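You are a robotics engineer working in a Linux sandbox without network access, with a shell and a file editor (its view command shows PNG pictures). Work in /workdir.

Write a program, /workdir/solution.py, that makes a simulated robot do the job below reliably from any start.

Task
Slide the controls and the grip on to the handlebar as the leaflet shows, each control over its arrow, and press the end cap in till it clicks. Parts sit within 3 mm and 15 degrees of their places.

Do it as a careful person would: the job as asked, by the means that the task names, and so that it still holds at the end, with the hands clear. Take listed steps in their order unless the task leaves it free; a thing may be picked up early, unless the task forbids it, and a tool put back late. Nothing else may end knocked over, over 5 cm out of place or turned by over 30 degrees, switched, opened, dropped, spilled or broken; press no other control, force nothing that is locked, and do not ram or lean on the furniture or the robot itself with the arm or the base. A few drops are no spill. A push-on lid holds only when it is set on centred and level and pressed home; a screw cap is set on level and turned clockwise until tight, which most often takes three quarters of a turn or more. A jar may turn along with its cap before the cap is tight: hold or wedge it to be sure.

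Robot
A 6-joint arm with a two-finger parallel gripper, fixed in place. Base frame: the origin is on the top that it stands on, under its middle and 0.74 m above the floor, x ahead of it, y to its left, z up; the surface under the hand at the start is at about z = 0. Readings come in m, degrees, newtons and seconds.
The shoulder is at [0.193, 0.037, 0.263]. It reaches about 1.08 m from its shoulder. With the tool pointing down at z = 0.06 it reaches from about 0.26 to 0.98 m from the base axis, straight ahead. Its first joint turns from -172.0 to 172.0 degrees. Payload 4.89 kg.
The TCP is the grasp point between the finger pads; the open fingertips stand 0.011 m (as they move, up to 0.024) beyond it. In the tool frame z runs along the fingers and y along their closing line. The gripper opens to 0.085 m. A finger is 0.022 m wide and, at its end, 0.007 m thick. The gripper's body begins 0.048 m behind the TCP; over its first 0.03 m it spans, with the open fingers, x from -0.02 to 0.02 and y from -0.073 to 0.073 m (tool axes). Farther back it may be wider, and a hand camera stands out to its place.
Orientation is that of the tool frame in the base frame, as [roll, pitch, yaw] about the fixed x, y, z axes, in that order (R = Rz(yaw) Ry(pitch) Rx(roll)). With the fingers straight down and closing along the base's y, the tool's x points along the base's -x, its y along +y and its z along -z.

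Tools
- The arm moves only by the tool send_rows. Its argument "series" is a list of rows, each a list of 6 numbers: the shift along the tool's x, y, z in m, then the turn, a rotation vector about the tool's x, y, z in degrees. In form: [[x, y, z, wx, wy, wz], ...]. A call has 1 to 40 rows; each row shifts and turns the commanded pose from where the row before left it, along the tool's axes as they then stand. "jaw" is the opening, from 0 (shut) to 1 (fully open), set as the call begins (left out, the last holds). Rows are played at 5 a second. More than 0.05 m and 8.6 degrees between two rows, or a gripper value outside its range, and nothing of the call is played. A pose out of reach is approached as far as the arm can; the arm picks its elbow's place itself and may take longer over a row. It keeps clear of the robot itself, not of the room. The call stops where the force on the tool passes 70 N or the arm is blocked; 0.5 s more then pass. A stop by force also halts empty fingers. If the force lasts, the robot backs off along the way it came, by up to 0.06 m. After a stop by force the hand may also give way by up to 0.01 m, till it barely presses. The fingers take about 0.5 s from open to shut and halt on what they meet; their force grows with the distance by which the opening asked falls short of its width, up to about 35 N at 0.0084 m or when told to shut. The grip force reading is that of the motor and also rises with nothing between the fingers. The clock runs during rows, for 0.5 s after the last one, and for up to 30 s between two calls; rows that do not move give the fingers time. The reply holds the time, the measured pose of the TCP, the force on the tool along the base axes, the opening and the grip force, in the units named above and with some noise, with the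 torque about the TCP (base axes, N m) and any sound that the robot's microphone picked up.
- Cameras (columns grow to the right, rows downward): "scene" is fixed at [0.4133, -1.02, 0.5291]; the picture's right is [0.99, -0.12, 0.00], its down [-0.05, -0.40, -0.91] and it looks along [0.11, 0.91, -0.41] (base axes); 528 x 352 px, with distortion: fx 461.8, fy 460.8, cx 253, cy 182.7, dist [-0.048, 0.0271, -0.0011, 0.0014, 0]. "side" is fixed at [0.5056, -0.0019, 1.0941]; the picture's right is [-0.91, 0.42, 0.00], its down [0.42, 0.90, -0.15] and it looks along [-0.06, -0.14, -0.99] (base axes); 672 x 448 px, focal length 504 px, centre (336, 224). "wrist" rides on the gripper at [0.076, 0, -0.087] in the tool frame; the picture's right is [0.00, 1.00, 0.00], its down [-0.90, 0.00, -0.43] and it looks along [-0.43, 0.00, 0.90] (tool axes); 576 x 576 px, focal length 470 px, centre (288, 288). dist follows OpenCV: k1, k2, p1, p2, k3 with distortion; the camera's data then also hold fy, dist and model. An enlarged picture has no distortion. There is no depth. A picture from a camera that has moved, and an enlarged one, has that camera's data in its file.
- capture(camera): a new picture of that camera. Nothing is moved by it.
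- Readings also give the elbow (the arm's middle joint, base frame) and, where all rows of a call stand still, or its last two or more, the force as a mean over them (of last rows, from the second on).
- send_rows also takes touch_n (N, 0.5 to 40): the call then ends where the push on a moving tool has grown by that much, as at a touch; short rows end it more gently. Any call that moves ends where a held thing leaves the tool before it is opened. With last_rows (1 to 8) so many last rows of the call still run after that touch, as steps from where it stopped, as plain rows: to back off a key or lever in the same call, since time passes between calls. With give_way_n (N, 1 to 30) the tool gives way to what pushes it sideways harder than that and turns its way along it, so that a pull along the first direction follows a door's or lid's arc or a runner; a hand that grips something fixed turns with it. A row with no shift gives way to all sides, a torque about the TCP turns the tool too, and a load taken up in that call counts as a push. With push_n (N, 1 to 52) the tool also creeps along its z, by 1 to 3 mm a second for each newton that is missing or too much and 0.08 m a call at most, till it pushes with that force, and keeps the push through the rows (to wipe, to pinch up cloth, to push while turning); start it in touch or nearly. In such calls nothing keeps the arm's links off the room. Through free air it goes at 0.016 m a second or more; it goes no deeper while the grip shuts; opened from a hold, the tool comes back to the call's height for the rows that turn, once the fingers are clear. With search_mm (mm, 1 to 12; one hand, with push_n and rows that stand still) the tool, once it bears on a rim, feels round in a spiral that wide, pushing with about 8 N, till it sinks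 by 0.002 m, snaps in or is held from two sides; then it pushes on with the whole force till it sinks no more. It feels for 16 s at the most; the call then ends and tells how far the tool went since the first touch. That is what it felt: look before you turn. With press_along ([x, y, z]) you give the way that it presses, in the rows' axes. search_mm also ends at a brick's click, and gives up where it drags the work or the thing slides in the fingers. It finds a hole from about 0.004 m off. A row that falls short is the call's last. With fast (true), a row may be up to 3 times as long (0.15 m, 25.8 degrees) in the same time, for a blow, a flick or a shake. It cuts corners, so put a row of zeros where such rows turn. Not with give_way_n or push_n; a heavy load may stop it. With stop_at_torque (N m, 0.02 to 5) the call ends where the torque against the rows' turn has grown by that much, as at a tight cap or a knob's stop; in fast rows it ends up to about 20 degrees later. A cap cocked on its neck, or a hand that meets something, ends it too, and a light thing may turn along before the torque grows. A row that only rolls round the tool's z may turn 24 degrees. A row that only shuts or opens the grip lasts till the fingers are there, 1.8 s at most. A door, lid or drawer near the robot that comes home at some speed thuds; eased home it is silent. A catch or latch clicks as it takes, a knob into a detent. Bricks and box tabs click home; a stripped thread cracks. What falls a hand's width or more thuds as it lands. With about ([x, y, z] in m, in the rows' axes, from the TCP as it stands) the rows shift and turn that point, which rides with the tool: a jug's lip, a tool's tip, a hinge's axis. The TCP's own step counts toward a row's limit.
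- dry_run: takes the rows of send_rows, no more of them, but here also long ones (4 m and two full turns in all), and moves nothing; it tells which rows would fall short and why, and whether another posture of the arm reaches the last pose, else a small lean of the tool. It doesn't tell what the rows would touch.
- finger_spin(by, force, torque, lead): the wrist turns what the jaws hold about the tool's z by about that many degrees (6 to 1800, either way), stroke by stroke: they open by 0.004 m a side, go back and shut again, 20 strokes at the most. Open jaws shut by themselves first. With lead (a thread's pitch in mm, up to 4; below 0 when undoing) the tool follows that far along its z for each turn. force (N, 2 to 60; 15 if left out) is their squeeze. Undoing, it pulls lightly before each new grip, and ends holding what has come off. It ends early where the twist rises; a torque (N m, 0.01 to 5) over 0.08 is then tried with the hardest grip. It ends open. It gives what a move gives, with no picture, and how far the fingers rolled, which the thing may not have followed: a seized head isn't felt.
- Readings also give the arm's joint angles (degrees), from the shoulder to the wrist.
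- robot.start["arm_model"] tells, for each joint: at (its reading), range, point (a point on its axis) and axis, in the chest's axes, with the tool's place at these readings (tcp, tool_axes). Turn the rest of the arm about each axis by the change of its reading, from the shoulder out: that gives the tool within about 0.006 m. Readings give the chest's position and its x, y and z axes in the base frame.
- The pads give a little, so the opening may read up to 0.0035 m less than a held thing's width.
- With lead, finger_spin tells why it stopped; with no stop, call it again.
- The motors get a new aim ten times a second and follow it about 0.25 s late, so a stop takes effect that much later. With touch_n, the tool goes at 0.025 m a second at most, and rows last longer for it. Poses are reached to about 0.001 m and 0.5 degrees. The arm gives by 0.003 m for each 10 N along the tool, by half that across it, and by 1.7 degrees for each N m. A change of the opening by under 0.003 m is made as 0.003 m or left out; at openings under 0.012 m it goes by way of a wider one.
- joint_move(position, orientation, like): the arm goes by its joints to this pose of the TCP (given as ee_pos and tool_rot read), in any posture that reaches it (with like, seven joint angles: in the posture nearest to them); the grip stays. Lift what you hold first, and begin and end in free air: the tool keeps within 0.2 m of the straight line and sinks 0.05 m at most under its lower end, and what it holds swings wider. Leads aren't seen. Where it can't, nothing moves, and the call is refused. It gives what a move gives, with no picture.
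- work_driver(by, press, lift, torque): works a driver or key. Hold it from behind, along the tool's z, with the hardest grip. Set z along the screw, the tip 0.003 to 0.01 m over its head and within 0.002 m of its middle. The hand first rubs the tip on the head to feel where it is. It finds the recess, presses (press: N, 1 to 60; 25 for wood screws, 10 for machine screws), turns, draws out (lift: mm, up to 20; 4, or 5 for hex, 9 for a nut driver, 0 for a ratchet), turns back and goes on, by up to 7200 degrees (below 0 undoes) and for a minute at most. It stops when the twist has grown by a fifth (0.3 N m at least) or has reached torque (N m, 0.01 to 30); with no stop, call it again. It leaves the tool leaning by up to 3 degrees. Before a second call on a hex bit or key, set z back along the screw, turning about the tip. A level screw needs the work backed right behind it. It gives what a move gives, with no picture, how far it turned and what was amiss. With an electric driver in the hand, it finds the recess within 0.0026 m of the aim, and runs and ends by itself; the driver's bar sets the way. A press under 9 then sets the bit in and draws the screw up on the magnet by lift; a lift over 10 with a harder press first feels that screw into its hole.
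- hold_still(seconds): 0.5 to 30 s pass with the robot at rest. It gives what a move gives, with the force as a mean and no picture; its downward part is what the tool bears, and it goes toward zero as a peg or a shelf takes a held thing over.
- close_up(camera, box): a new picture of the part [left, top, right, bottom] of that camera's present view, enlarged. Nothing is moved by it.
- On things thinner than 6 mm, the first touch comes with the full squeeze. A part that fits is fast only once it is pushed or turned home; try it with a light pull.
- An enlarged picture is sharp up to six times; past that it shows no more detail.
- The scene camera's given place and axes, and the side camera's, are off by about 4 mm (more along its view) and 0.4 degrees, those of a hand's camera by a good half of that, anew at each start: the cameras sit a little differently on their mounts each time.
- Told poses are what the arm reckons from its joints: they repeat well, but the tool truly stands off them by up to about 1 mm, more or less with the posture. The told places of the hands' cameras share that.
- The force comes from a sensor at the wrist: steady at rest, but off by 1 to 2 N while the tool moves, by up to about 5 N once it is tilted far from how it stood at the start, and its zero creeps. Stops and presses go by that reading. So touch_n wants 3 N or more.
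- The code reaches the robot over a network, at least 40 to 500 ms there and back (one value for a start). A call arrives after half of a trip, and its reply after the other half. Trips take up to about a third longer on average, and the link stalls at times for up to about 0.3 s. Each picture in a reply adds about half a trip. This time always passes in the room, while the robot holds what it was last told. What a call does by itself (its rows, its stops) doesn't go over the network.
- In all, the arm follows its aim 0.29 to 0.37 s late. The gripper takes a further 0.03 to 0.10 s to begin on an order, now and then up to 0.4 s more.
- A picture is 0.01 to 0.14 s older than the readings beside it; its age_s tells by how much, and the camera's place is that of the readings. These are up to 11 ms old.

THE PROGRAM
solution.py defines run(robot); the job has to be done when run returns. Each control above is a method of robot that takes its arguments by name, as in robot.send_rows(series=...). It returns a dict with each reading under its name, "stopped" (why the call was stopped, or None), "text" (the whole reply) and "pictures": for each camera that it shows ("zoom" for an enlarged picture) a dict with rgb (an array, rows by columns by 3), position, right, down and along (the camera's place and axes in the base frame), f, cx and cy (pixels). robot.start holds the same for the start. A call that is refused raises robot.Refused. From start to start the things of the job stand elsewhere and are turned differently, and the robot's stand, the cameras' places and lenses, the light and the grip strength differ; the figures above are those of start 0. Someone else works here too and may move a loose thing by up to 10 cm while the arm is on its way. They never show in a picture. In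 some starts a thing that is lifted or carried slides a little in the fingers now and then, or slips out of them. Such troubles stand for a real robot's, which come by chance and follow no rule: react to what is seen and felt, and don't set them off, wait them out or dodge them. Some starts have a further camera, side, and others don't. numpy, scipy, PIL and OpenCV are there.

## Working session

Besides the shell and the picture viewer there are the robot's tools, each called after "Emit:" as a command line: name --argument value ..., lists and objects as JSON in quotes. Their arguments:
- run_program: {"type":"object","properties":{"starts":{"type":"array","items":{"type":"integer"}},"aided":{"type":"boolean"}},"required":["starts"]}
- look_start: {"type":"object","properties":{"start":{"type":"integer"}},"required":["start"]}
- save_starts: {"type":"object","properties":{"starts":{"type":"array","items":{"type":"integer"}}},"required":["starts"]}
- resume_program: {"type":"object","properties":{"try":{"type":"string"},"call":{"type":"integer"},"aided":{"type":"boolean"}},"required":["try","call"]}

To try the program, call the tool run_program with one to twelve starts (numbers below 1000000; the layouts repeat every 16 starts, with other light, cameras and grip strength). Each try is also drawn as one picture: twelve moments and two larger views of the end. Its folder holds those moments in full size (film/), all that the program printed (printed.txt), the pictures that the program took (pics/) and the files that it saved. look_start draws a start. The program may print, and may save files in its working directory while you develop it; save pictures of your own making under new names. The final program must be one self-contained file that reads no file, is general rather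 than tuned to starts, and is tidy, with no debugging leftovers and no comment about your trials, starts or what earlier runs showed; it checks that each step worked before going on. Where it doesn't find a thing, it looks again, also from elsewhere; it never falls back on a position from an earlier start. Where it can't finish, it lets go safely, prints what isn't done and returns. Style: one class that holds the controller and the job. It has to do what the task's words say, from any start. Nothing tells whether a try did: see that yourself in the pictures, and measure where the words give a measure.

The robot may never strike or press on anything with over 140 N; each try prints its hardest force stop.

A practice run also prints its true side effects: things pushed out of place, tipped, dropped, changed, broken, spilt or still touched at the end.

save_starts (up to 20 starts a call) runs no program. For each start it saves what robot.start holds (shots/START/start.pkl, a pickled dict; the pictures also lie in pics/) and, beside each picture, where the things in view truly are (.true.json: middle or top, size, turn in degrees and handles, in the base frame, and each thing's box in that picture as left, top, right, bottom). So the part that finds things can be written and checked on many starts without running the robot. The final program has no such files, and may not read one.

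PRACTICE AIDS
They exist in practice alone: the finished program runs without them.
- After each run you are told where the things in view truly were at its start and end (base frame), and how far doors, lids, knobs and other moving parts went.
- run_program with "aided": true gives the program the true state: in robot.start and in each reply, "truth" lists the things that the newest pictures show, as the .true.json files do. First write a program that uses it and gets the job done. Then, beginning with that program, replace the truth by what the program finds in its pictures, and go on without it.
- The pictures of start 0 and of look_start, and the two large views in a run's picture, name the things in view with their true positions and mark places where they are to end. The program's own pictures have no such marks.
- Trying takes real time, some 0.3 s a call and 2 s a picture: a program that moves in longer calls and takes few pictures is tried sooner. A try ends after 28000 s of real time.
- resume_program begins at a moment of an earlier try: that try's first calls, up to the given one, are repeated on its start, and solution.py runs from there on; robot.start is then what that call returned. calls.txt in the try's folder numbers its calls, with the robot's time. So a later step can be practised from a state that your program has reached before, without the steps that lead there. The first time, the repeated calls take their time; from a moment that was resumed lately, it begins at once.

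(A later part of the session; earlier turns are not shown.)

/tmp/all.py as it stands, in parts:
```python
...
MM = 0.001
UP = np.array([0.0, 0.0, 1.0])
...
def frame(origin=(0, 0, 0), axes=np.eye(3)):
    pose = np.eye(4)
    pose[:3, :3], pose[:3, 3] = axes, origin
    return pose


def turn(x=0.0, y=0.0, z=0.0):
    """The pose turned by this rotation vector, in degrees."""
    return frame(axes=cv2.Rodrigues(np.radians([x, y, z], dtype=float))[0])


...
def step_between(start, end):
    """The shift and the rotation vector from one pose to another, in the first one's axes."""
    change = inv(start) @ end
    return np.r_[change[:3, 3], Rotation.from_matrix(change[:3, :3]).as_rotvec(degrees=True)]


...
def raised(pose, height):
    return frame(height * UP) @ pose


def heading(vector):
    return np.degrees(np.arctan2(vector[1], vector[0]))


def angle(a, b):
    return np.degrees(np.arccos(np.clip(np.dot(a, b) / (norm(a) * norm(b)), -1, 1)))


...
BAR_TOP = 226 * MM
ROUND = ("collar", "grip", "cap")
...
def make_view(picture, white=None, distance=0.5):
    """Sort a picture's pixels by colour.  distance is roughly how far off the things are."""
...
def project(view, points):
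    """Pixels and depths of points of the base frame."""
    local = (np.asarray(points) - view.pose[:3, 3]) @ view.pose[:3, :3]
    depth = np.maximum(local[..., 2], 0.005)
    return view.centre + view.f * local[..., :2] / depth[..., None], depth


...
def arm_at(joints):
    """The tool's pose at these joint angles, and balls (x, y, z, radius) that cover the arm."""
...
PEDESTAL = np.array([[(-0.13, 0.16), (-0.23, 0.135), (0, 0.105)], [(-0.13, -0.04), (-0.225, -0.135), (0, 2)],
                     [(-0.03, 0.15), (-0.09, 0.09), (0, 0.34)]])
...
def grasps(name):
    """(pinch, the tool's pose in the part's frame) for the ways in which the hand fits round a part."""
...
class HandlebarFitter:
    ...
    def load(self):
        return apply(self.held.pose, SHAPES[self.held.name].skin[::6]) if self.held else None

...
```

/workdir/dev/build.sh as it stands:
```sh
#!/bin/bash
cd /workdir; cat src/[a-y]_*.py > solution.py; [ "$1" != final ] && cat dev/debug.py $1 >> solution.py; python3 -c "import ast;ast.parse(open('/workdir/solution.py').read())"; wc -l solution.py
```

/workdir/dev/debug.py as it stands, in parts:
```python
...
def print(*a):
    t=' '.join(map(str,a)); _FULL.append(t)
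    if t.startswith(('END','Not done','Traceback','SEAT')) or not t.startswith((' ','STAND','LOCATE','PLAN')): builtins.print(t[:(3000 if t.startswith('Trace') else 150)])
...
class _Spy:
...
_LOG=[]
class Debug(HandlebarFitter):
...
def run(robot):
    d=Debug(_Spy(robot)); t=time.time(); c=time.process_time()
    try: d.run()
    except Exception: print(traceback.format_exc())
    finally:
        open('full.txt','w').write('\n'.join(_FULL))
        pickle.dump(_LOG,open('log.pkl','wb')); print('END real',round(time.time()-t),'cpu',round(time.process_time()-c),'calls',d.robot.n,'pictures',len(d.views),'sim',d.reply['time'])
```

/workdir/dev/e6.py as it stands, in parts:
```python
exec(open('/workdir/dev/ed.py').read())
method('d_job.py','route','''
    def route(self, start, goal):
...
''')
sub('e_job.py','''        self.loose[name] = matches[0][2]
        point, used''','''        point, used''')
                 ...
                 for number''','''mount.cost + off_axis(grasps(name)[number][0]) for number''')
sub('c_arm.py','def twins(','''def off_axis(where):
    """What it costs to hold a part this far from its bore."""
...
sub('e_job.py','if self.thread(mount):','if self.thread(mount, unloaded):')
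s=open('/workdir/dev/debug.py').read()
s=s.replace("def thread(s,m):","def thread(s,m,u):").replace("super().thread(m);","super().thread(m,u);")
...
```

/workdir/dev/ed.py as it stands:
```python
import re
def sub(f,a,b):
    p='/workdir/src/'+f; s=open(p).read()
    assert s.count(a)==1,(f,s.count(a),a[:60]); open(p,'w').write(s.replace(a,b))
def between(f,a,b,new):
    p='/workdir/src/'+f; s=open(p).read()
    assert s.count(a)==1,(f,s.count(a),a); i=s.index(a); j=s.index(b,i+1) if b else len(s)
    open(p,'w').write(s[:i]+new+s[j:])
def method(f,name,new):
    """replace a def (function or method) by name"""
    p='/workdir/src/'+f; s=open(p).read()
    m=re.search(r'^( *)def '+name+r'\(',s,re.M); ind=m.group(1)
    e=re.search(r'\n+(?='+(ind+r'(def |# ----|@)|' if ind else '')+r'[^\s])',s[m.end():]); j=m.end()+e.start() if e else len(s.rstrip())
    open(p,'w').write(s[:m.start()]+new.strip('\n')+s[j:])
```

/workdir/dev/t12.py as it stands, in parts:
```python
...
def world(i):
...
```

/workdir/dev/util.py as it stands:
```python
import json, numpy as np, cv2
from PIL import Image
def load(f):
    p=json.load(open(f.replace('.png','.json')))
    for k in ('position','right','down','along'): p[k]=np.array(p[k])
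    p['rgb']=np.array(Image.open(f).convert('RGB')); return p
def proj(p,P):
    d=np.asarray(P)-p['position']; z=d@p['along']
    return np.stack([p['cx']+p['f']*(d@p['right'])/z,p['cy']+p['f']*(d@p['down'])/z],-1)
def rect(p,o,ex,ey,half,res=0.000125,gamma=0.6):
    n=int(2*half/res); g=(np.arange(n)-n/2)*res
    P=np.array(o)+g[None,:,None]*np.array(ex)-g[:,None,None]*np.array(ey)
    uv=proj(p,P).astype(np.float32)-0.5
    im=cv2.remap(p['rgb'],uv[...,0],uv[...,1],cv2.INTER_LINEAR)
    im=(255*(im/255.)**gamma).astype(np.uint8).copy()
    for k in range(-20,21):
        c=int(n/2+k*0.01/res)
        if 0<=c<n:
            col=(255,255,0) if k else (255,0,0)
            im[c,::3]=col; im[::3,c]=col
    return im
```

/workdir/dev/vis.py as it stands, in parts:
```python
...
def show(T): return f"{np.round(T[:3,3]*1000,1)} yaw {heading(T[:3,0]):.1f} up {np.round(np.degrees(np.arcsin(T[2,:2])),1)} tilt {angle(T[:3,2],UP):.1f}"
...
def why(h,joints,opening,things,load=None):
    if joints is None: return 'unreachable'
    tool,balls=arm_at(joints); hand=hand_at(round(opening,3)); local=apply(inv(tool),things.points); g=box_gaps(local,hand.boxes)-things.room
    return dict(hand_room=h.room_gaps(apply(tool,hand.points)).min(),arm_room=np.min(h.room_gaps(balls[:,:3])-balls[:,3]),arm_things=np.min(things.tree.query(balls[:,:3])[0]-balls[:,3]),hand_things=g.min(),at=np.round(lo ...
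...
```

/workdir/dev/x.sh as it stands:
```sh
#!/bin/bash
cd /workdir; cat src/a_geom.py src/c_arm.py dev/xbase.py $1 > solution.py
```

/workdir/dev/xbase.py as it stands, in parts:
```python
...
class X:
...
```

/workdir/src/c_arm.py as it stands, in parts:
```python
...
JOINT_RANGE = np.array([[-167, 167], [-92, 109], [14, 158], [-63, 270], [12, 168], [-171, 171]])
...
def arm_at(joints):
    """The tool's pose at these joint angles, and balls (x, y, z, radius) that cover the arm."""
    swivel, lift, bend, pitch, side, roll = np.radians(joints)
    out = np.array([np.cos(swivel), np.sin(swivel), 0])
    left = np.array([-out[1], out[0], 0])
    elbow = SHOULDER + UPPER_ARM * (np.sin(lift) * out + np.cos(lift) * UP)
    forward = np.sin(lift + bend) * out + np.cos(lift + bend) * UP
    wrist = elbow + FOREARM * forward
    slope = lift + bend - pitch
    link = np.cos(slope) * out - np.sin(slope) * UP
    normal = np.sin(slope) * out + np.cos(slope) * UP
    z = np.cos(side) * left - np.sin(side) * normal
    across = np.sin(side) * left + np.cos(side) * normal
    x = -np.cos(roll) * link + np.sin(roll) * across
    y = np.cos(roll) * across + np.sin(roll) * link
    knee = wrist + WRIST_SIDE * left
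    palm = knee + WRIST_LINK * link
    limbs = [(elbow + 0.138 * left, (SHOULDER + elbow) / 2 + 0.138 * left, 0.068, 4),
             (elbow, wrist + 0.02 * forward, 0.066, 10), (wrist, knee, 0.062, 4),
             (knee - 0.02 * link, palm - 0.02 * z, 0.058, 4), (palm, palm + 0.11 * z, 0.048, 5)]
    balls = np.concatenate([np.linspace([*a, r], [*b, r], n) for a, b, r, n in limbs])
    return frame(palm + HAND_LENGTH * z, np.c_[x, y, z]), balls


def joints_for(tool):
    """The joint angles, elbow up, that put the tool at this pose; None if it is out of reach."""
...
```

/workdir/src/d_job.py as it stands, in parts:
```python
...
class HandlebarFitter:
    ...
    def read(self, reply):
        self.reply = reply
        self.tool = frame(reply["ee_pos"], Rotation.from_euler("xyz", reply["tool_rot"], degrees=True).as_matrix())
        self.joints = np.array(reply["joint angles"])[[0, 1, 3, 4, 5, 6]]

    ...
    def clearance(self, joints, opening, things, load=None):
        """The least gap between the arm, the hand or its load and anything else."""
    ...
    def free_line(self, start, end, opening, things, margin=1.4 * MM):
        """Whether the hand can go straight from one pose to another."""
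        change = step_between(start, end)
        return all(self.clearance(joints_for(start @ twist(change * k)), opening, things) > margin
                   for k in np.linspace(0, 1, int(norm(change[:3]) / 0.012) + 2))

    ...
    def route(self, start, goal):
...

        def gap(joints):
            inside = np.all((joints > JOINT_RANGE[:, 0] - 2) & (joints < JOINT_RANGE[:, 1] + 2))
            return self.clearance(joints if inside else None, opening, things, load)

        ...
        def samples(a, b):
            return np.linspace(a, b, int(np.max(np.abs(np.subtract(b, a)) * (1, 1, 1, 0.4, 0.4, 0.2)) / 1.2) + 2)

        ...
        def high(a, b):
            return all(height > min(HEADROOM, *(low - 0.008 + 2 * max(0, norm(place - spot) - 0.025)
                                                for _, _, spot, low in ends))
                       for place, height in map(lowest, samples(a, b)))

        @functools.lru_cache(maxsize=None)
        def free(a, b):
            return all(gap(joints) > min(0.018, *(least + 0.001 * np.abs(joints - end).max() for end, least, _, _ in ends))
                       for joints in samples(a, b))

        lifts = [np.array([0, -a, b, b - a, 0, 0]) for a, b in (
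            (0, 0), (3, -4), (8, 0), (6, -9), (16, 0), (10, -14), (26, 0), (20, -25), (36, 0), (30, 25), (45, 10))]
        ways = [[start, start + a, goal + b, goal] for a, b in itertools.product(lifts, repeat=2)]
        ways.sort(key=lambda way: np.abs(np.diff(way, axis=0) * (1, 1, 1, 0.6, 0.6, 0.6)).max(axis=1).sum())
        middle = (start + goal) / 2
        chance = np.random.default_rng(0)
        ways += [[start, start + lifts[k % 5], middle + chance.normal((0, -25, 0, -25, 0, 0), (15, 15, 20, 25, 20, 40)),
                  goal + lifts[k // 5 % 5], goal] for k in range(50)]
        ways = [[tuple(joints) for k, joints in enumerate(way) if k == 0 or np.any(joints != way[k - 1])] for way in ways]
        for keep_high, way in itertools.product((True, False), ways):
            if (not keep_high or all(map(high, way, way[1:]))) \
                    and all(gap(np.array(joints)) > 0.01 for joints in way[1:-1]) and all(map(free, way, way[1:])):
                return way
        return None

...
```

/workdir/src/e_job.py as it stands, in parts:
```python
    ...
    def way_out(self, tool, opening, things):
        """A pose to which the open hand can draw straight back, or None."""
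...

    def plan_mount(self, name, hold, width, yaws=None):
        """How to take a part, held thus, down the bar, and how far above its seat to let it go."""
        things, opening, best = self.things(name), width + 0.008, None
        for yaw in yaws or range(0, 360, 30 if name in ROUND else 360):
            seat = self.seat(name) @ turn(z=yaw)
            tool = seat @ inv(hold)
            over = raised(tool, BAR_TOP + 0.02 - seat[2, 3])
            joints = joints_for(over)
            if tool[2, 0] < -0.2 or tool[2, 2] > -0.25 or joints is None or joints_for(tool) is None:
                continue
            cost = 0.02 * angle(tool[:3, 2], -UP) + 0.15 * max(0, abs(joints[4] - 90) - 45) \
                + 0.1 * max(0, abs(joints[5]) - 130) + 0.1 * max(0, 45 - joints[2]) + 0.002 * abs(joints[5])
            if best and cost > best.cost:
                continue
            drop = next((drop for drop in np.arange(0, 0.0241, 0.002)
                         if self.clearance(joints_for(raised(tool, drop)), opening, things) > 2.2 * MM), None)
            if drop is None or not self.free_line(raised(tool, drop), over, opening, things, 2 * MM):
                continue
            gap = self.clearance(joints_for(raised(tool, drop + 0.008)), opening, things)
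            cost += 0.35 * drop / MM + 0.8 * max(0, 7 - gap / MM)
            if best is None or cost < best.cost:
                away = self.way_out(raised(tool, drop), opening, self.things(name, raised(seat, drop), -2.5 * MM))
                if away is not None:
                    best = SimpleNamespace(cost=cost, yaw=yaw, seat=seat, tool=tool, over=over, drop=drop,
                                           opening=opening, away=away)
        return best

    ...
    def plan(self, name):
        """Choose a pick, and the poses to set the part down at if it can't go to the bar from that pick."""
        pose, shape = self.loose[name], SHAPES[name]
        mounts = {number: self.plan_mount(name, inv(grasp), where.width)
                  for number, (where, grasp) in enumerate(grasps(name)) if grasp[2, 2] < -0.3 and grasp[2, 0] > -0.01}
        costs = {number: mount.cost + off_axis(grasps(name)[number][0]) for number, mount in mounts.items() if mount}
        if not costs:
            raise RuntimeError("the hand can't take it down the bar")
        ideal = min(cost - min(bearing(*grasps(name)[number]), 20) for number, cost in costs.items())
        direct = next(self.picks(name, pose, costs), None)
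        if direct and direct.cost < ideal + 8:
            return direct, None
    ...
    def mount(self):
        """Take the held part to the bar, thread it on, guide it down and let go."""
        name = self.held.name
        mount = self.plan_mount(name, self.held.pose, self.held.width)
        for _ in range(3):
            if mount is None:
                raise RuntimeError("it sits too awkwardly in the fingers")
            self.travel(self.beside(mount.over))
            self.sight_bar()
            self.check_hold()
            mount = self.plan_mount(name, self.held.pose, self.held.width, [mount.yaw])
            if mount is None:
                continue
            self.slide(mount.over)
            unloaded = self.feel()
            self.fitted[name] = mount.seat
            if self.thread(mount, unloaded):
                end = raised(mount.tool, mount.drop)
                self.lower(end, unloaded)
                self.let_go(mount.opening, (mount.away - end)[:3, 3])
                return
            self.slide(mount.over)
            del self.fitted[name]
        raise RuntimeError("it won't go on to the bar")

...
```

```bash
cd /workdir; cat > dev/e7.py <<'EOF'
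exec(open('/workdir/dev/ed.py').read())
sub('c_arm.py','0.138 * left, 0.068, 4)','0.138 * left, 0.058, 4)')
sub('d_job.py','''        def free(a, b):
            return all(gap(joints) > min(0.018, *(''','''        def free(a, b, margin):
            return all(gap(joints) > min(margin, *(''')
sub('d_job.py','''        for keep_high, way in itertools.product((True, False), ways):
            if (not keep_high or all(map(high, way, way[1:]))) \\
                    and all(gap(np.array(joints)) > 0.01 for joints in way[1:-1]) and all(map(free, way, way[1:])):
                return way
''','''        for (keep_high, margin), way in itertools.product(((True, 0.018), (True, 0.009), (False, 0.012)), ways):
            legs = list(zip(way, way[1:]))
            if (not keep_high or all(high(*leg) for leg in legs)) and all(free(*leg, margin) for leg in legs):
                return way
''')
sub('d_job.py','''        def gap(joints):
            inside = np.all((joints > JOINT_RANGE[:, 0] - 2) & (joints < JOINT_RANGE[:, 1] + 2))
''','''        def gap(joints):
            inside = np.all((joints > JOINT_RANGE[:, 0] - 3) & (joints < JOINT_RANGE[:, 1] + 3))
''')
sub('d_job.py','''                       for joints in samples(a, b))

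        lifts''','''                       for joints in samples(a, b)[::-1])

        lifts''')
method('e_job.py','plan_mount','''
    def plan_mount(self, name, hold, width, margin=1.2 * MM, yaws=None):
        """How to take a part, held thus, down the bar, and how far above its seat to let it go."""
        things, opening, best = self.things(name), width + 0.008, None
        for yaw in yaws or range(0, 360, 30 if name in ROUND else 360):
            seat = self.seat(name) @ turn(z=yaw)
            tool = seat @ inv(hold)
            over = raised(tool, BAR_TOP + 0.02 - seat[2, 3])
            joints = joints_for(over)
            if tool[2, 0] < -0.2 or tool[2, 2] > -0.25 or joints is None or joints_for(tool) is None:
                continue
            cost = 0.02 * angle(tool[:3, 2], -UP) + 0.15 * max(0, abs(joints[4] - 90) - 45) \\
                + 0.1 * max(0, abs(joints[5]) - 130) + 0.1 * max(0, 45 - joints[2]) + 0.002 * abs(joints[5])
            if best and cost > best.cost:
                continue
            drop = next((drop for drop in np.arange(0, 0.02 + 0.012 * (margin < 0.002), 0.002)
                         if self.clearance(joints_for(raised(tool, drop)), opening, things) > min(margin + MM, 2.2 * MM)), None)
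            if drop is None or not self.free_line(raised(tool, drop + 0.008), over, opening, things, margin):
                continue
            gap = self.clearance(joints_for(raised(tool, drop + 0.008)), opening, things)
            cost += 0.35 * drop / MM + 0.8 * max(0, 7 - gap / MM)
            if best is None or cost < best.cost:
                away = self.way_out(raised(tool, drop), opening, self.things(name, raised(seat, drop), -2.5 * MM))
                if away is not None:
                    best = SimpleNamespace(cost=cost, yaw=yaw, seat=seat, tool=tool, over=over, drop=drop,
                                           opening=opening, away=away)
        return best
''')
sub('e_job.py','self.plan_mount(name, inv(grasp), where.width)','self.plan_mount(name, inv(grasp), where.width, 5.5 * MM)')
sub('e_job.py','self.held.width, [mount.yaw])','self.held.width, yaws=[mount.yaw])')
s=open('/workdir/dev/debug.py').read()
s=s.replace("_SH=[];","""_RE=RuntimeError; _D=[]
class RuntimeError(_RE):
    def __init__(s,m):
        super().__init__(m)
        if _D: _LOG.append(dict(kind='error',name=m[:14].replace(' ','_'),pose=None,views=[],state=pickle.loads(pickle.dumps({k:v for k,v in _D[0].__dict__.items() if k not in('robot','views','reply')}))))
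_SH=[];""").replace("d=Debug(_Spy(robot));","d=Debug(_Spy(robot)); _D.append(d);")
open('/workdir/dev/debug.py','w').write(s)
EOF
python3 dev/e7.py; bash dev/build.sh; (timeout 560 python3 dev/t12.py 0 1 2 3 4 5 6 7 > /tmp/p1.txt & timeout 560 python3 dev/t12.py 8 9 10 11 12 13 14 15 > /tmp/p2.txt; wait); cat /tmp/p1.txt /tmp/p2.txt | grep -v "to \[" | sed -e 's/ q \[.*\]//' -e 's/cost //' -e 's/open /o/' | awk '/^layout/{printf "\n%s ",$0;next}{printf "|%s",$0}' | tr -s ' '
```

```text
1474 solution.py

layout 0 | display -14.8 lean 15 az -0 o16 RESTAGE 4.0| display -11.2 lean 45 az -0 o16 mount 1.0 drop 0 lean 45 1.8| bell -4.7 lean 52 az 142 o16 mount 5.3 drop 12 lean 52 5.0| lever -6.3 lean -45 az 92 o16 RESTAGE 7.1| lever -12.9 lean 52 az -160 o16 mount 2.5 drop 4 lean 53 2.7| throttle -17.1 lean 52 az -0 o16 mount 1.1 drop 0 lean 53 6.3| collar -4.9 lean 52 az -0 o16 mount 1.1 drop 0 lean 53 5.0| grip -20.0 lean 0 az -0 o16 mount 0.0 drop 0 lean 0 1.4| cap -5.0 lean 7 az 0 o16 mount 0.2 drop 0 lean 7 0.8
layout 1 | display -17.0 lean 0 az -0 o16 RESTAGE 4.3| display -13.0 lean 52 az -180 o16 mount 2.5 drop 4 lean 52 1.8| bell -4.0 lean 52 az 0 o16 mount 6.0 drop 14 lean 52 4.4| lever -10.9 lean 45 az 160 o16 mount 4.6 drop 10 lean 45 2.6| throttle -16.1 lean 45 az -142 o16 mount 1.0 drop 0 lean 45 6.0| collar -4.9 lean 52 az 0 o16 mount 1.1 drop 0 lean 52 7.3| grip -20.0 lean 0 az -0 o16 mount 0.0 drop 0 lean 0 4.7| cap -5.9 lean -52 az -0 o16 RESTAGE 2.0| cap -3.4 lean -45 az -0 o16 mount 0.9 drop 0 lean 45 2.1
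layout 2 | display -17.0 lean 0 az -0 o16 RESTAGE 3.9| display -13.0 lean 52 az -180 o16 mount 2.5 drop 4 lean 52 1.8| bell -4.0 lean 52 az 0 o16 mount 6.0 drop 14 lean 52 4.3| lever -10.9 lean 45 az 160 o16 mount 4.6 drop 10 lean 45 2.5| throttle -17.1 lean 52 az -180 o16 mount 1.1 drop 0 lean 52 5.9| collar FAIL the hand can't get at it 7.0| grip -19.8 lean 7 az 0 o16 mount 0.2 drop 0 lean 8 4.6| cap -6.4 lean 0 az -0 o16 mount 0.0 drop 0 lean 0 1.9
layout 3 | display FAIL the hand can't take it down the bar 1.5| bell FAIL the hand can't get at it 6.8| lever -5.4 lean 45 az -92 o16 mount 0.9 drop 0 lean 45 2.1| throttle -14.1 lean 52 az -142 o16 mount 4.1 drop 0 lean 53 5.1| collar -4.9 lean 52 az -0 o16 mount 1.1 drop 0 lean 52 5.1| grip -20.0 lean 0 az -0 o16 mount 0.0 drop 0 lean 0 1.7| cap -6.4 lean 0 az -0 o16 mount 0.0 drop 0 lean 0 0.8
layout 4 | display -17.0 lean 0 az -0 o16 RESTAGE 3.5| display -11.2 lean 45 az -0 o16 mount 1.1 drop 0 lean 45 1.6| bell -4.0 lean 52 az -160 o16 mount 6.0 drop 14 lean 52 4.0| lever -11.0 lean 45 az -160 o16 mount 4.5 drop 10 lean 45 2.7| throttle -13.9 lean -38 az 142 o16 RESTAGE 8.0| throttle -17.1 lean 52 az -0 o16 mount 1.1 drop 0 lean 52 5.2| collar -4.9 lean 52 az 0 o16 mount 1.1 drop 0 lean 52 5.3| grip -20.0 lean 0 az -0 o16 mount 0.0 drop 0 lean 0 1.6| cap -6.4 lean 0 az -0 o16 mount 0.0 drop 0 lean 0 1.0
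layout 5 | display -11.2 lean 45 az -0 o16 mount 1.1 drop 0 lean 45 1.6| bell -4.0 lean 52 az -160 o16 mount 6.0 drop 14 lean 53 3.7| lever -5.4 lean 45 az -92 o16 mount 0.9 drop 0 lean 45 2.2| throttle -17.1 lean 52 az -0 o16 mount 1.1 drop 0 lean 52 4.8| collar -4.9 lean 53 az -0 o16 mount 1.1 drop 0 lean 53 4.7| grip -16.4 lean -23 az 0 o16 mount 1.4 drop 0 lean 68 1.7| cap -6.4 lean 0 az -0 o16 mount 0.0 drop 0 lean 0 0.7
layout 6 | display -17.0 lean 0 az -0 o16 RESTAGE 3.4| display -11.2 lean 45 az -0 o16 mount 1.1 drop 0 lean 45 1.6| bell -4.7 lean 52 az 142 o16 mount 5.3 drop 12 lean 52 3.9| lever -12.1 lean 52 az 160 o16 mount 3.4 drop 4 lean 52 2.5| throttle -17.1 lean 52 az -20 o16 mount 1.1 drop 0 lean 52 4.7| collar -2.4 lean 52 az 0 o16 mount 1.1 drop 0 lean 53 4.6| grip -20.0 lean 0 az -0 o16 mount 0.0 drop 0 lean 0 1.4| cap -6.4 lean 0 az -0 o16 mount 0.0 drop 0 lean 0 0.7
layout 7 | display -13.0 lean 52 az -180 o16 mount 2.5 drop 4 lean 53 1.5| bell -4.0 lean 52 az -0 o16 mount 6.0 drop 14 lean 52 3.8| lever -12.0 lean 52 az 160 o16 mount 3.5 drop 4 lean 52 2.3| throttle -16.1 lean 45 az -142 o9 mount 1.0 drop 0 lean 45 5.2| collar -4.5 lean 45 az 0 o16 mount 1.0 drop 0 lean 45 6.4| grip -20.0 lean 0 az -0 o16 mount 0.0 drop 0 lean 0 4.2| cap -6.4 lean 0 az -0 o16 mount 0.0 drop 0 lean 0 1.8
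layout 8 | display -11.2 lean 45 az -0 o16 mount 1.0 drop 0 lean 45 2.1| bell -4.7 lean 52 az 142 o16 mount 5.3 drop 12 lean 52 5.0| lever -11.0 lean 45 az 160 o16 mount 4.6 drop 10 lean 45 4.1| throttle -15.5 lean 52 az -142 o16 mount 2.7 drop 0 lean 52 6.1| collar -4.9 lean 53 az 0 o16 mount 1.1 drop 0 lean 52 4.6| grip -16.4 lean -23 az -0 o16 mount 1.4 drop 0 lean 68 1.4| cap -6.4 lean 0 az -0 o16 mount 0.0 drop 0 lean 0 0.5
layout 9 | display -10.3 lean 45 az 0 o16 mount 1.9 drop 0 lean 45 1.8| bell -4.0 lean 52 az -0 o16 mount 6.0 drop 14 lean 52 4.2| lever -12.0 lean 52 az 160 o16 mount 3.5 drop 4 lean 52 2.6| throttle FAIL the hand can't get at it 8.4| collar -4.9 lean 52 az 0 o16 mount 1.1 drop 0 lean 52 7.0| grip -20.0 lean 0 az -0 o16 mount 0.0 drop 0 lean 0 4.4| cap -6.4 lean 0 az -0 o16 mount 0.0 drop 0 lean 0 1.9
layout 10 | display FAIL the hand can't take it down the bar 1.4| bell -11.2 lean 0 az -0 o16 RESTAGE 6.6| bell -4.7 lean 52 az 142 o16 mount 5.3 drop 12 lean 53 4.2| lever -15.9 lean -7 az -180 o16 RESTAGE 5.1| lever -12.8 lean 52 az -160 o16 mount 2.7 drop 4 lean 52 2.1| throttle -19.8 lean 0 az -0 o16 RESTAGE 8.8| throttle -17.1 lean 52 az -20 o16 mount 1.1 drop 0 lean 52 5.2| collar -4.9 lean 52 az 0 o16 mount 1.1 drop 0 lean 52 5.4| grip -20.0 lean 0 az -0 o16 mount 0.0 drop 0 lean 0 1.8| cap -6.4 lean 0 az -0 o16 mount 0.0 drop 0 lean 0 0.8
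layout 11 | display -17.0 lean 0 az -0 o16 RESTAGE 4.0| display -11.2 lean 45 az -0 o16 mount 1.0 drop 0 lean 45 1.8| bell FAIL the hand can't get at it 6.4| lever -6.3 lean -45 az 92 o16 RESTAGE 5.8| lever -12.9 lean 52 az -160 o16 mount 2.5 drop 4 lean 52 2.6| throttle -17.1 lean 52 az 0 o16 mount 1.1 drop 0 lean 52 5.1| collar -4.9 lean 52 az -0 o16 mount 1.1 drop 0 lean 52 4.9| grip -20.0 lean 0 az -0 o16 mount 0.0 drop 0 lean 0 1.1| cap -4.0 lean 52 az -0 o16 mount 1.1 drop 0 lean 52 0.5
layout 12 | display FAIL the hand can't take it down the bar 1.4| bell -4.7 lean 52 az 142 o16 mount 5.3 drop 12 lean 52 4.4| lever -5.4 lean 45 az -92 o16 mount 0.9 drop 0 lean 45 1.9| throttle -14.8 lean 52 az -142 o16 mount 3.3 drop 0 lean 52 5.2| collar -4.9 lean 52 az -0 o16 mount 1.1 drop 0 lean 53 4.7| grip -20.0 lean 0 az -0 o16 mount 0.0 drop 0 lean 0 1.3| cap -6.4 lean 0 az -0 o16 mount 0.0 drop 0 lean 0 0.5
layout 13 | display -13.0 lean 52 az -180 o16 mount 2.5 drop 4 lean 52 1.7| bell -3.3 lean 53 az 160 o16 mount 6.7 drop 14 lean 53 4.1| lever -15.9 lean -7 az -180 o16 RESTAGE 5.0| lever -12.0 lean 52 az 160 o16 mount 3.5 drop 4 lean 52 2.2| throttle -16.2 lean 45 az -160 o16 mount 1.0 drop 0 lean 45 5.1| collar -4.9 lean 52 az 0 o16 mount 1.1 drop 0 lean 52 6.4| grip -20.0 lean 0 az -0 o16 mount 0.0 drop 0 lean 0 4.2| cap -6.4 lean 0 az -0 o16 mount 0.0 drop 0 lean 0 1.7
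layout 14 | display -17.0 lean 0 az -0 o16 RESTAGE 3.3| display -11.2 lean 45 az -0 o16 mount 1.1 drop 0 lean 45 1.7| bell -11.2 lean 0 az -0 o16 RESTAGE 5.9| bell -4.7 lean 52 az 142 o16 mount 5.3 drop 12 lean 52 3.8| lever -10.9 lean 45 az 160 o16 mount 4.6 drop 10 lean 45 2.4| throttle -13.9 lean 52 az -142 o16 mount 4.3 drop 0 lean 52 4.7| collar -4.9 lean 52 az 0 o16 mount 1.1 drop 0 lean 52 4.6| grip -20.0 lean 0 az -0 o16 mount 0.0 drop 0 lean 0 1.5| cap -6.4 lean 0 az -0 o16 mount 0.0 drop 0 lean 0 0.7
layout 15 | display -11.2 lean 45 az 0 o16 mount 1.0 drop 0 lean 45 1.6| bell -4.7 lean 52 az 142 o16 mount 5.3 drop 12 lean 53 3.8| lever -11.0 lean 45 az -160 o16 mount 4.5 drop 10 lean 45 2.4| throttle -18.7 lean 0 az -0 o16 RESTAGE 7.5| throttle -17.1 lean 52 az -0 o16 mount 1.1 drop 0 lean 52 4.6| collar -7.5 lean 0 az -0 o16 RESTAGE 5.1| collar -4.9 lean 52 az -0 o16 mount 1.1 drop 0 lean 52 4.9| grip -20.0 lean 0 az -0 o16 mount 0.0 drop 0 lean 0 1.5| cap -4.9 lean 7 az -0 o16 mount 0.2 drop 0 lean 7 0.7
```

```bash
cd /workdir; cat > dev/t14.py <<'EOF'
import sys; A=sys.argv[1:]; sys.argv=sys.argv[:1]; __name__='x'
exec(open('/workdir/dev/t12.py').read())
def mm(d): return {k:(round(float(v)*1000,1) if isinstance(v,float) else v) for k,v in d.items()} if isinstance(d,dict) else d
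for i in (3,10,12):
    h=world(i); print('layout',i,show(h.stand)); T=h.things('display')
    for k,(w,g) in enumerate(grasps('display')):
        if g[2,2]<-0.3 and g[2,0]>0.55:
            tool=h.seat('display')@g
            print(k,round(w.width*1000),'lean',round(angle(g[:3,2],-UP)),'az',round(heading(-g[:3,2])),[ (None if (j:=joints_for(raised(tool,dz))) is None else np.round(j).astype(int).tolist()) for dz in (0.008,.197)],mm(why(h,joints_for(raised(tool,0.012)),w.width+.008,T)))
EOF
python3 dev/t14.py
```

```text
layout 3 [ 335. -460.    0.] yaw -90.0 up [0. 0.] tilt 0.0
20 42 lean 38 az 0 [[-95, 26, 129, 151, 53, 83], [-95, 3, 120, 118, 53, 83]] {'hand_room': 46.8, 'arm_room': 12.7, 'arm_things': 58.0, 'hand_things': 2.3, 'at': [102.0, 0.0, -91.0], 'self': 165.2}
21 42 lean 45 az 0 [[-99, 28, 130, 150, 46, 78], [-99, 3, 122, 117, 46, 78]] {'hand_room': 46.4, 'arm_room': -0.6, 'arm_things': 72.2, 'hand_things': 18.5, 'at': [17.0, -9.0, 27.0], 'self': 173.5}
22 42 lean 52 az 0 [[-101, 31, 130, 146, 39, 72], [-101, 5, 123, 113, 39, 72]] {'hand_room': 46.3, 'arm_room': -12.3, 'arm_things': 84.7, 'hand_things': 18.7, 'at': [17.0, 9.0, 28.0], 'self': 181.3}
23 42 lean 60 az 0 [[-104, 33, 130, 141, 33, 64], [-104, 7, 124, 108, 33, 64]] {'hand_room': 46.4, 'arm_room': -22.3, 'arm_things': 95.2, 'hand_things': 19.0, 'at': [15.0, 9.0, 30.0], 'self': 186.5}
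24 42 lean 68 az 0 [[-106, 36, 128, 131, 27, 54], [-106, 9, 123, 99, 27, 54]] {'hand_room': 46.7, 'arm_room': -30.1, 'arm_things': 103.5, 'hand_things': 19.4, 'at': [15.0, 9.0, 31.0], 'self': 187.8}
68 42 lean 38 az -180 [[-62, 35, 104, 119, 122, -56], [-62, 20, 94, 94, 122, -56]] {'hand_room': 46.8, 'arm_room': 74.1, 'arm_things': -0.3, 'hand_things': -12.8, 'at': [-5.0, 1.0, -47.0], 'self': 30.2}
69 42 lean 45 az -180 [[-60, 38, 100, 112, 128, -50], [-60, 23, 91, 88, 128, -50]] {'hand_room': 46.4, 'arm_room': 67.4, 'arm_things': 0.2, 'hand_things': -12.7, 'at': [6.0, -7.0, -47.0], 'self': 18.3}
70 42 lean 52 az -180 [[-58, 42, 96, 103, 132, -44], [-58, 27, 88, 80, 132, -44]] {'hand_room': 46.3, 'arm_room': 33.3, 'arm_things': -10.7, 'hand_things': -14.0, 'at': [76.0, -2.0, -96.0], 'self': 8.1}
71 42 lean 60 az -180 [[-56, 45, 92, 93, 136, -37], [-56, 30, 85, 71, 136, -37]] {'hand_room': 46.4, 'arm_room': 1.4, 'arm_things': -9.1, 'hand_things': -6.5, 'at': [12.0, 0.0, -41.0], 'self': -1.1}
72 42 lean 68 az -180 [[-55, 49, 87, 82, 139, -29], [-55, 34, 81, 62, 139, -29]] {'hand_room': 43.8, 'arm_room': -26.2, 'arm_things': 2.0, 'hand_things': -3.6, 'at': [16.0, -0.0, -38.0], 'self': -10.4}
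125 31 lean 38 az -180 [[-59, 37, 100, 116, 122, -53], [-59, 22, 91, 92, 122, -53]] {'hand_room': 41.5, 'arm_room': 74.1, 'arm_things': 9.8, 'hand_things': -12.5, 'at': [74.0, -2.0, -101.0], 'self': 31.1}
126 31 lean 45 az -180 [[-57, 40, 96, 108, 126, -48], [-57, 26, 87, 85, 126, -48]] {'hand_room': 41.4, 'arm_room': 40.8, 'arm_things': 2.0, 'hand_things': -5.3, 'at': [83.0, 0.0, -85.0], 'self': 19.8}
127 31 lean 52 az -180 [[-56, 44, 92, 99, 131, -42], [-56, 29, 84, 77, 131, -42]] {'hand_room': 41.3, 'arm_room': 7.1, 'arm_things': 4.7, 'hand_things': 8.4, 'at': [-11.0, 11.0, 22.0], 'self': 9.8}
128 31 lean 60 az -180 [[-54, 48, 87, 89, 135, -35], [-54, 33, 80, 68, 135, -35]] {'hand_room': 40.4, 'arm_room': -23.2, 'arm_things': 17.7, 'hand_things': 8.4, 'at': [-9.0, 11.0, 19.0], 'self': 0.1}
129 31 lean 68 az -180 [[-53, 52, 82, 79, 138, -27], [-53, 38, 76, 58, 138, -27]] {'hand_room': 28.6, 'arm_room': -38.0, 'arm_things': 23.4, 'hand_things': 8.4, 'at': [-9.0, 11.0, 18.0], 'self': -9.6}
layout 10 [ 335. -460.    0.] yaw -90.0 up [0. 0.] tilt 0.0
20 42 lean 38 az 0 [[-95, 26, 129, 151, 53, 83], [-95, 3, 120, 118, 53, 83]] {'hand_room': 46.8, 'arm_room': 12.7, 'arm_things': 58.0, 'hand_things': 2.3, 'at': [102.0, 0.0, -91.0], 'self': 165.2}
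21 42 lean 45 az 0 [[-99, 28, 130, 150, 46, 78], [-99, 3, 122, 117, 46, 78]] {'hand_room': 46.4, 'arm_room': -0.6, 'arm_things': 72.2, 'hand_things': 18.5, 'at': [17.0, -9.0, 27.0], 'self': 173.5}
22 42 lean 52 az 0 [[-101, 31, 130, 146, 39, 72], [-101, 5, 123, 113, 39, 72]] {'hand_room': 46.3, 'arm_room': -12.3, 'arm_things': 84.7, 'hand_things': 18.7, 'at': [17.0, 9.0, 28.0], 'self': 181.3}
23 42 lean 60 az 0 [[-104, 33, 130, 141, 33, 64], [-104, 7, 124, 108, 33, 64]] {'hand_room': 46.4, 'arm_room': -22.3, 'arm_things': 94.0, 'hand_things': 19.0, 'at': [15.0, 9.0, 30.0], 'self': 186.5}
24 42 lean 68 az 0 [[-106, 36, 128, 131, 27, 54], [-106, 9, 123, 99, 27, 54]] {'hand_room': 46.7, 'arm_room': -30.1, 'arm_things': 79.4, 'hand_things': 19.4, 'at': [15.0, 9.0, 31.0], 'self': 187.8}
68 42 lean 38 az -180 [[-62, 35, 104, 119, 122, -56], [-62, 20, 94, 94, 122, -56]] {'hand_room': 46.8, 'arm_room': 74.1, 'arm_things': -0.3, 'hand_things': -12.8, 'at': [-5.0, 1.0, -47.0], 'self': 30.2}
69 42 lean 45 az -180 [[-60, 38, 100, 112, 128, -50], [-60, 23, 91, 88, 128, -50]] {'hand_room': 46.4, 'arm_room': 67.4, 'arm_things': 0.2, 'hand_things': -12.7, 'at': [6.0, -7.0, -47.0], 'self': 18.3}
70 42 lean 52 az -180 [[-58, 42, 96, 103, 132, -44], [-58, 27, 88, 80, 132, -44]] {'hand_room': 46.3, 'arm_room': 33.3, 'arm_things': -10.7, 'hand_things': -14.0, 'at': [76.0, -2.0, -96.0], 'self': 8.1}
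71 42 lean 60 az -180 [[-56, 45, 92, 93, 136, -37], [-56, 30, 85, 71, 136, -37]] {'hand_room': 46.4, 'arm_room': 1.4, 'arm_things': -9.1, 'hand_things': -6.5, 'at': [12.0, 0.0, -41.0], 'self': -1.1}
72 42 lean 68 az -180 [[-55, 49, 87, 82, 139, -29], [-55, 34, 81, 62, 139, -29]] {'hand_room': 43.8, 'arm_room': -26.2, 'arm_things': 2.0, 'hand_things': -3.6, 'at': [16.0, -0.0, -38.0], 'self': -10.4}
125 31 lean 38 az -180 [[-59, 37, 100, 116, 122, -53], [-59, 22, 91, 92, 122, -53]] {'hand_room': 41.5, 'arm_room': 74.1, 'arm_things': 9.8, 'hand_things': -12.5, 'at': [74.0, -2.0, -101.0], 'self': 31.1}
126 31 lean 45 az -180 [[-57, 40, 96, 108, 126, -48], [-57, 26, 87, 85, 126, -48]] {'hand_room': 41.4, 'arm_room': 40.8, 'arm_things': 2.0, 'hand_things': -5.3, 'at': [83.0, 0.0, -85.0], 'self': 19.8}
127 31 lean 52 az -180 [[-56, 44, 92, 99, 131, -42], [-56, 29, 84, 77, 131, -42]] {'hand_room': 41.3, 'arm_room': 7.1, 'arm_things': 4.7, 'hand_things': 8.4, 'at': [-11.0, 11.0, 22.0], 'self': 9.8}
128 31 lean 60 az -180 [[-54, 48, 87, 89, 135, -35], [-54, 33, 80, 68, 135, -35]] {'hand_room': 40.4, 'arm_room': -23.2, 'arm_things': 17.7, 'hand_things': 8.4, 'at': [-9.0, 11.0, 19.0], 'self': 0.1}
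129 31 lean 68 az -180 [[-53, 52, 82, 79, 138, -27], [-53, 38, 76, 58, 138, -27]] {'hand_room': 28.6, 'arm_room': -38.0, 'arm_things': 23.4, 'hand_things': 8.4, 'at': [-9.0, 11.0, 18.0], 'self': -9.6}
layout 12 [ 285. -510.    0.] yaw -90.0 up [0. 0.] tilt 0.0
20 42 lean 38 az 0 [[-101, 29, 122, 143, 53, 77], [-101, 8, 113, 113, 53, 77]] {'hand_room': 46.8, 'arm_room': -8.8, 'arm_things': 58.0, 'hand_things': 2.3, 'at': [102.0, 0.0, -91.0], 'self': 165.5}
21 42 lean 45 az 0 [[-103, 31, 122, 140, 47, 71], [-103, 9, 114, 110, 47, 71]] {'hand_room': 46.4, 'arm_room': -20.2, 'arm_things': 72.2, 'hand_things': 18.5, 'at': [17.0, 9.0, 27.0], 'self': 174.0}
22 42 lean 52 az 0 [[-106, 33, 122, 135, 40, 65], [-106, 10, 115, 105, 40, 65]] {'hand_room': 46.3, 'arm_room': -31.4, 'arm_things': 84.7, 'hand_things': 18.7, 'at': [17.0, -9.0, 28.0], 'self': 181.1}
23 42 lean 60 az 0 [[-108, 35, 121, 128, 35, 57], [-108, 12, 115, 99, 35, 57]] {'hand_room': 46.4, 'arm_room': -40.1, 'arm_things': 95.2, 'hand_things': 19.0, 'at': [15.0, -9.0, 30.0], 'self': 184.9}
24 42 lean 68 az 0 [[-110, 38, 119, 118, 29, 47], [-110, 15, 114, 90, 29, 47]] {'hand_room': 46.7, 'arm_room': -43.6, 'arm_things': 103.5, 'hand_things': 19.4, 'at': [15.0, -9.0, 31.0], 'self': 185.2}
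68 42 lean 38 az -180 [[-68, 36, 103, 123, 124, -63], [-68, 21, 94, 99, 124, -63]] {'hand_room': 46.8, 'arm_room': 69.2, 'arm_things': -0.3, 'hand_things': -12.8, 'at': [-5.0, 1.0, -47.0], 'self': 29.6}
69 42 lean 45 az -180 [[-66, 39, 100, 117, 130, -58], [-66, 24, 91, 93, 130, -58]] {'hand_room': 46.4, 'arm_room': 67.4, 'arm_things': -6.8, 'hand_things': -12.7, 'at': [6.0, -7.0, -47.0], 'self': 15.9}
70 42 lean 52 az -180 [[-64, 42, 96, 109, 135, -51], [-64, 27, 89, 86, 135, -51]] {'hand_room': 46.3, 'arm_room': 33.3, 'arm_things': -19.3, 'hand_things': -14.0, 'at': [76.0, -2.0, -96.0], 'self': 3.5}
71 42 lean 60 az -180 [[-63, 46, 92, 99, 140, -44], [-63, 30, 86, 78, 140, -44]] {'hand_room': 46.4, 'arm_room': 1.4, 'arm_things': -21.8, 'hand_things': -6.5, 'at': [12.0, 0.0, -41.0], 'self': -7.1}
72 42 lean 68 az -180 [[-61, 49, 88, 88, 144, -35], [-61, 34, 82, 67, 144, -35]] {'hand_room': 43.8, 'arm_room': -26.2, 'arm_things': -8.6, 'hand_things': -3.6, 'at': [16.0, 0.0, -38.0], 'self': -15.3}
125 31 lean 38 az -180 [[-65, 38, 99, 120, 124, -60], [-65, 23, 90, 96, 124, -60]] {'hand_room': 41.5, 'arm_room': 69.6, 'arm_things': 3.9, 'hand_things': -12.5, 'at': [74.0, -2.0, -101.0], 'self': 29.2}
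126 31 lean 45 az -180 [[-63, 41, 96, 113, 129, -55], [-63, 26, 88, 90, 129, -55]] {'hand_room': 41.4, 'arm_room': 40.8, 'arm_things': -5.3, 'hand_things': -5.3, 'at': [83.0, 0.0, -85.0], 'self': 16.0}
127 31 lean 52 az -180 [[-62, 44, 92, 105, 134, -48], [-62, 30, 85, 83, 134, -48]] {'hand_room': 41.3, 'arm_room': 7.1, 'arm_things': -5.7, 'hand_things': 8.4, 'at': [-11.0, 11.0, 22.0], 'self': 4.3}
128 31 lean 60 az -180 [[-60, 48, 88, 95, 139, -41], [-60, 33, 82, 74, 139, -41]] {'hand_room': 40.4, 'arm_room': -23.2, 'arm_things': 5.2, 'hand_things': 8.4, 'at': [-9.0, 11.0, 19.0], 'self': -5.4}
129 31 lean 68 az -180 [[-59, 52, 83, 84, 142, -33], [-59, 37, 78, 64, 142, -33]] {'hand_room': 28.6, 'arm_room': -38.0, 'arm_things': 15.6, 'hand_things': 8.4, 'at': [-9.0, 11.0, 18.0], 'self': -13.9}
```

```bash
cd /workdir; python3 - <<'EOF'
exec(open('/workdir/dev/vis.py').read())
import os
ims=[]
for i,c in ((3,'scene'),(12,'scene'),(10,'scene'),(0,'side'),(3,'side'),(12,'side'),(1,'scene'),(2,'scene'),(19,'scene')):
    f=f'shots/{i}/pics/000_{c}.png'
    if not os.path.exists(f): print('no',f); continue
    p=load(f); v=make_view(p); im=np.clip(p['rgb']*1.5,0,255).astype(np.uint8).copy()
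    for box in PEDESTAL:
        box=np.minimum(box,1.0); C=np.array(list(itertools.product(*box)))
        for a in range(8):
            for bit in (1,2,4):
                if not a&bit:
                    P=project(v,np.linspace(C[a],C[a|bit],30)); P=P[0][P[1]>0.05]
                    if len(P)>1: cv2.polylines(im,[np.round(P).astype(np.int32)],False,(255,0,0),1)
    ims.append(cv2.resize(im,(600,400)))
ims+=[ims[0]*0]*(-len(ims)%3)
Image.fromarray(np.vstack([np.hstack(ims[k:k+3]) for k in range(0,len(ims),3)])).save('pics/a.png')
EOF
```

```text
(no output)
```

View /workdir/pics/a.png

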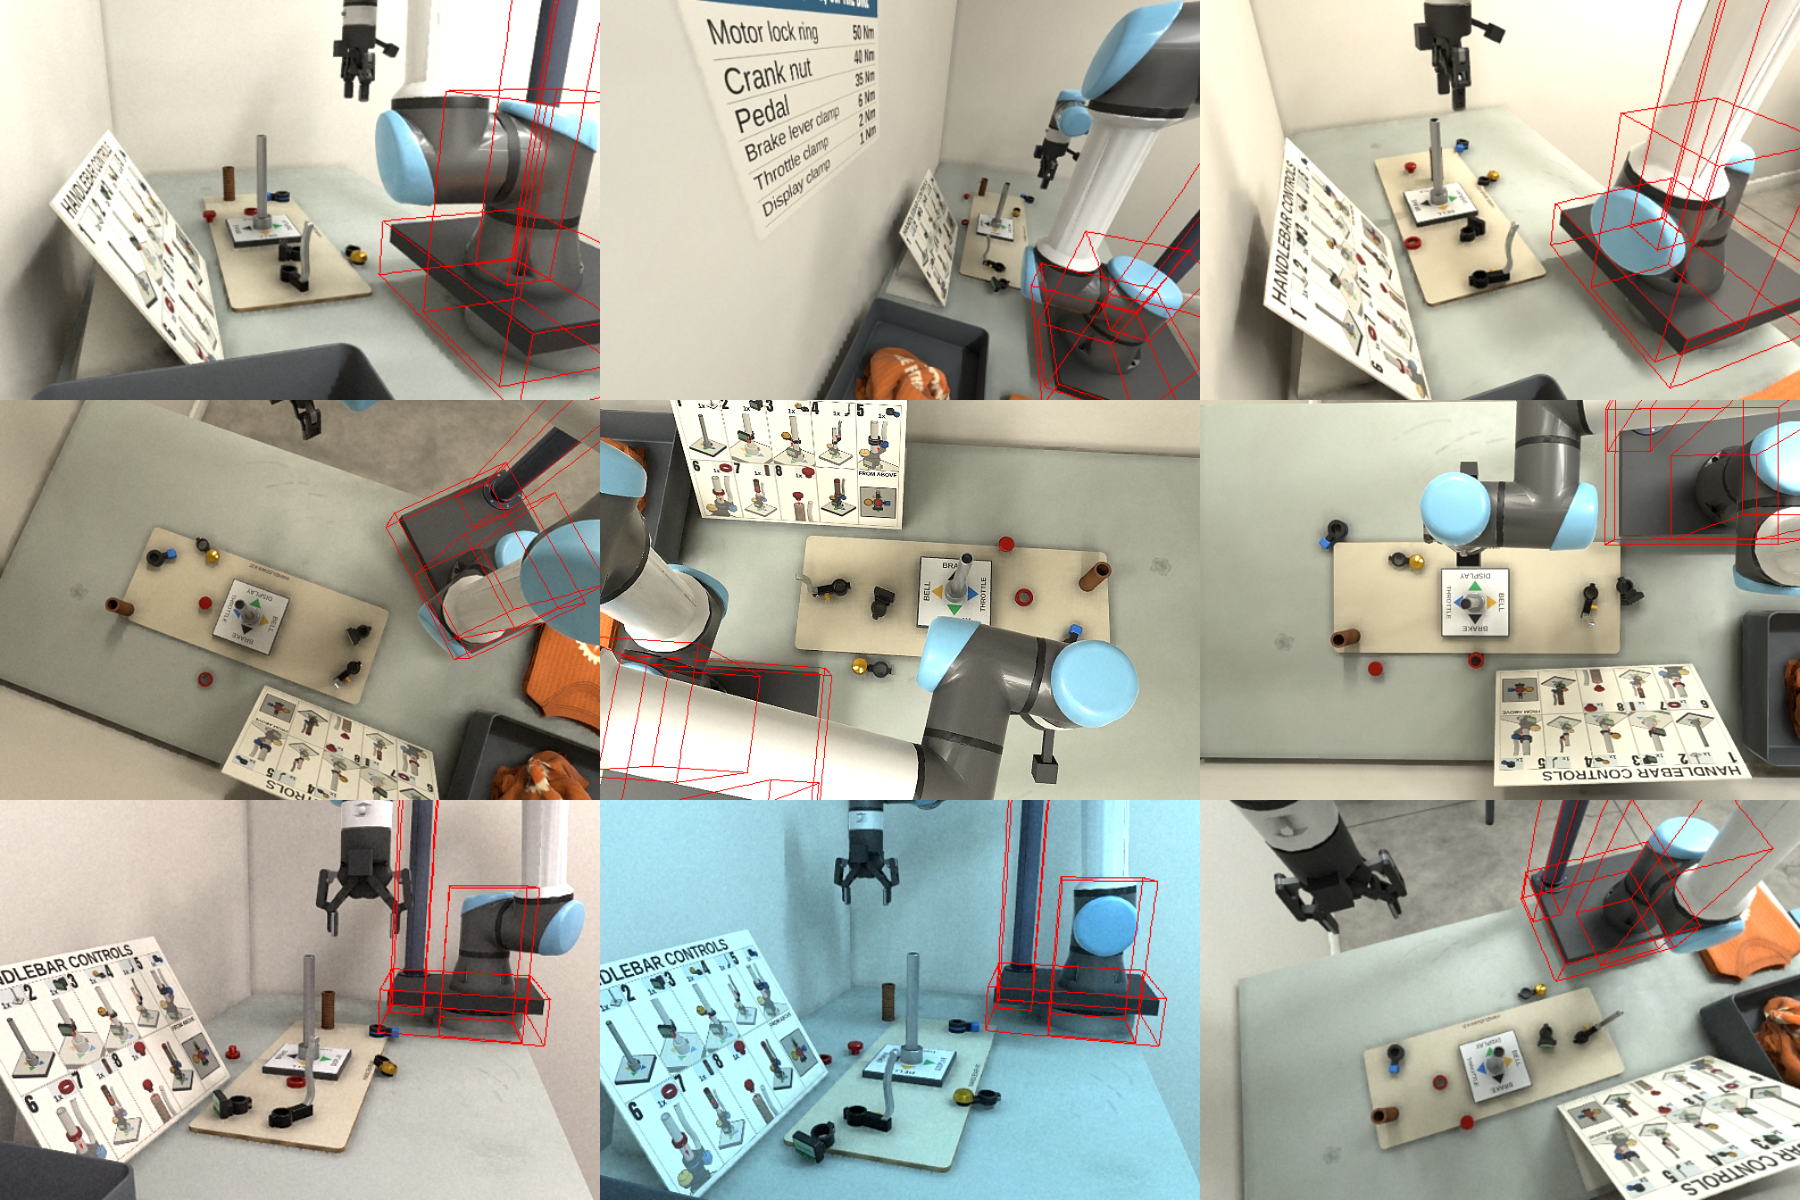

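```bash
cd /workdir; cat > dev/x4.py <<'EOF'
def run(robot):
    x=X(robot); stand=frame((.285,-.51,0))@turn(z=-90); seat=stand@frame((0,0,.049))@turn(z=270)
    q0=np.array(robot.start['joint angles'])[[0,1,3,4,5,6]]
    for k in (20,21,22,23):
        g=grasps('display')[k][1]
        for dz in (0.197,0.0):
            q=joints_for(raised(seat@g,dz)); P=[x.tool]+[arm_at(j)[0] for j in np.linspace(q0,q,12)[1:]]
            o=robot.dry_run(series=[[float(v) for v in step_between(a,b)] for a,b in zip(P,P[1:])])
            print(k,dz,np.round(q),o['text'][:400].replace('\n',' | '))
EOF
bash dev/x.sh dev/x4.py
```

```text
(no output)
```

Emit:
run_program --starts '[12]' --aided true

```text
start 12: the program ran to its end; ended at 1 s after 8 calls; force stops 0; side effects: none; picture: runs/017_start12/film.png
truly, at the start (base frame, m): clip-on display middle [0.257, -0.188, 0.024], turned 119.0 degrees; bike bell middle [0.196, -0.657, 0.022], turned 171.0 degrees; cut-out brake lever middle [0.289, -0.269, 0.073], turned 76.0 degrees; blue paddle throttle middle [0.138, -0.819, 0.011], turned 48.0 degrees; grip collar middle [0.41, -0.509, 0.01], turned -52.0 degrees; rubber grip middle [0.359, -0.777, 0.054], turned -147.0 degrees; bar end cap middle [0.428, -0.725, 0.012], turned -171.0 degrees; handlebar stand middle [0.285, -0.51, 0.118], turned -90.0 degrees; handlebar kit board middle [0.275, -0.51, 0.005], turned -90.0 degrees
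truly, at the end (base frame, m): clip-on display middle [0.257, -0.188, 0.024], turned 119.0 degrees; bike bell middle [0.196, -0.657, 0.022], turned 171.0 degrees; cut-out brake lever middle [0.289, -0.269, 0.073], turned 76.0 degrees; blue paddle throttle middle [0.138, -0.819, 0.011], turned 48.0 degrees; grip collar middle [0.41, -0.509, 0.01], turned -52.0 degrees; rubber grip middle [0.359, -0.777, 0.054], turned -147.0 degrees; bar end cap middle [0.428, -0.725, 0.012], turned -171.0 degrees; handlebar stand middle [0.285, -0.51, 0.118], turned -90.0 degrees; handlebar kit board middle [0.275, -0.51, 0.005], turned -90.0 degrees
20 0.197 [-101.    8.  113.  113.   53.   77.] every row is in reach
20 0.0 [-101.   30.  122.  144.   53.   77.] every row is in reach
21 0.197 [-103.    9.  114.  110.   47.   71.] every row is in reach
21 0.0 [-103.   32.  122.  141.   47.   71.] every row is in reach
22 0.197 [-106.   10.  115.  105.   40.   65.] every row is in reach
22 0.0 [-106.   34.  122.  136.   40.   65.] every row is in reach
23 0.197 [-108.   12.  115.   99.   35.   57.] every row is in reach
23 0.0 [-108.   36.  121.  129.   35.   57.] every row is in reach
```

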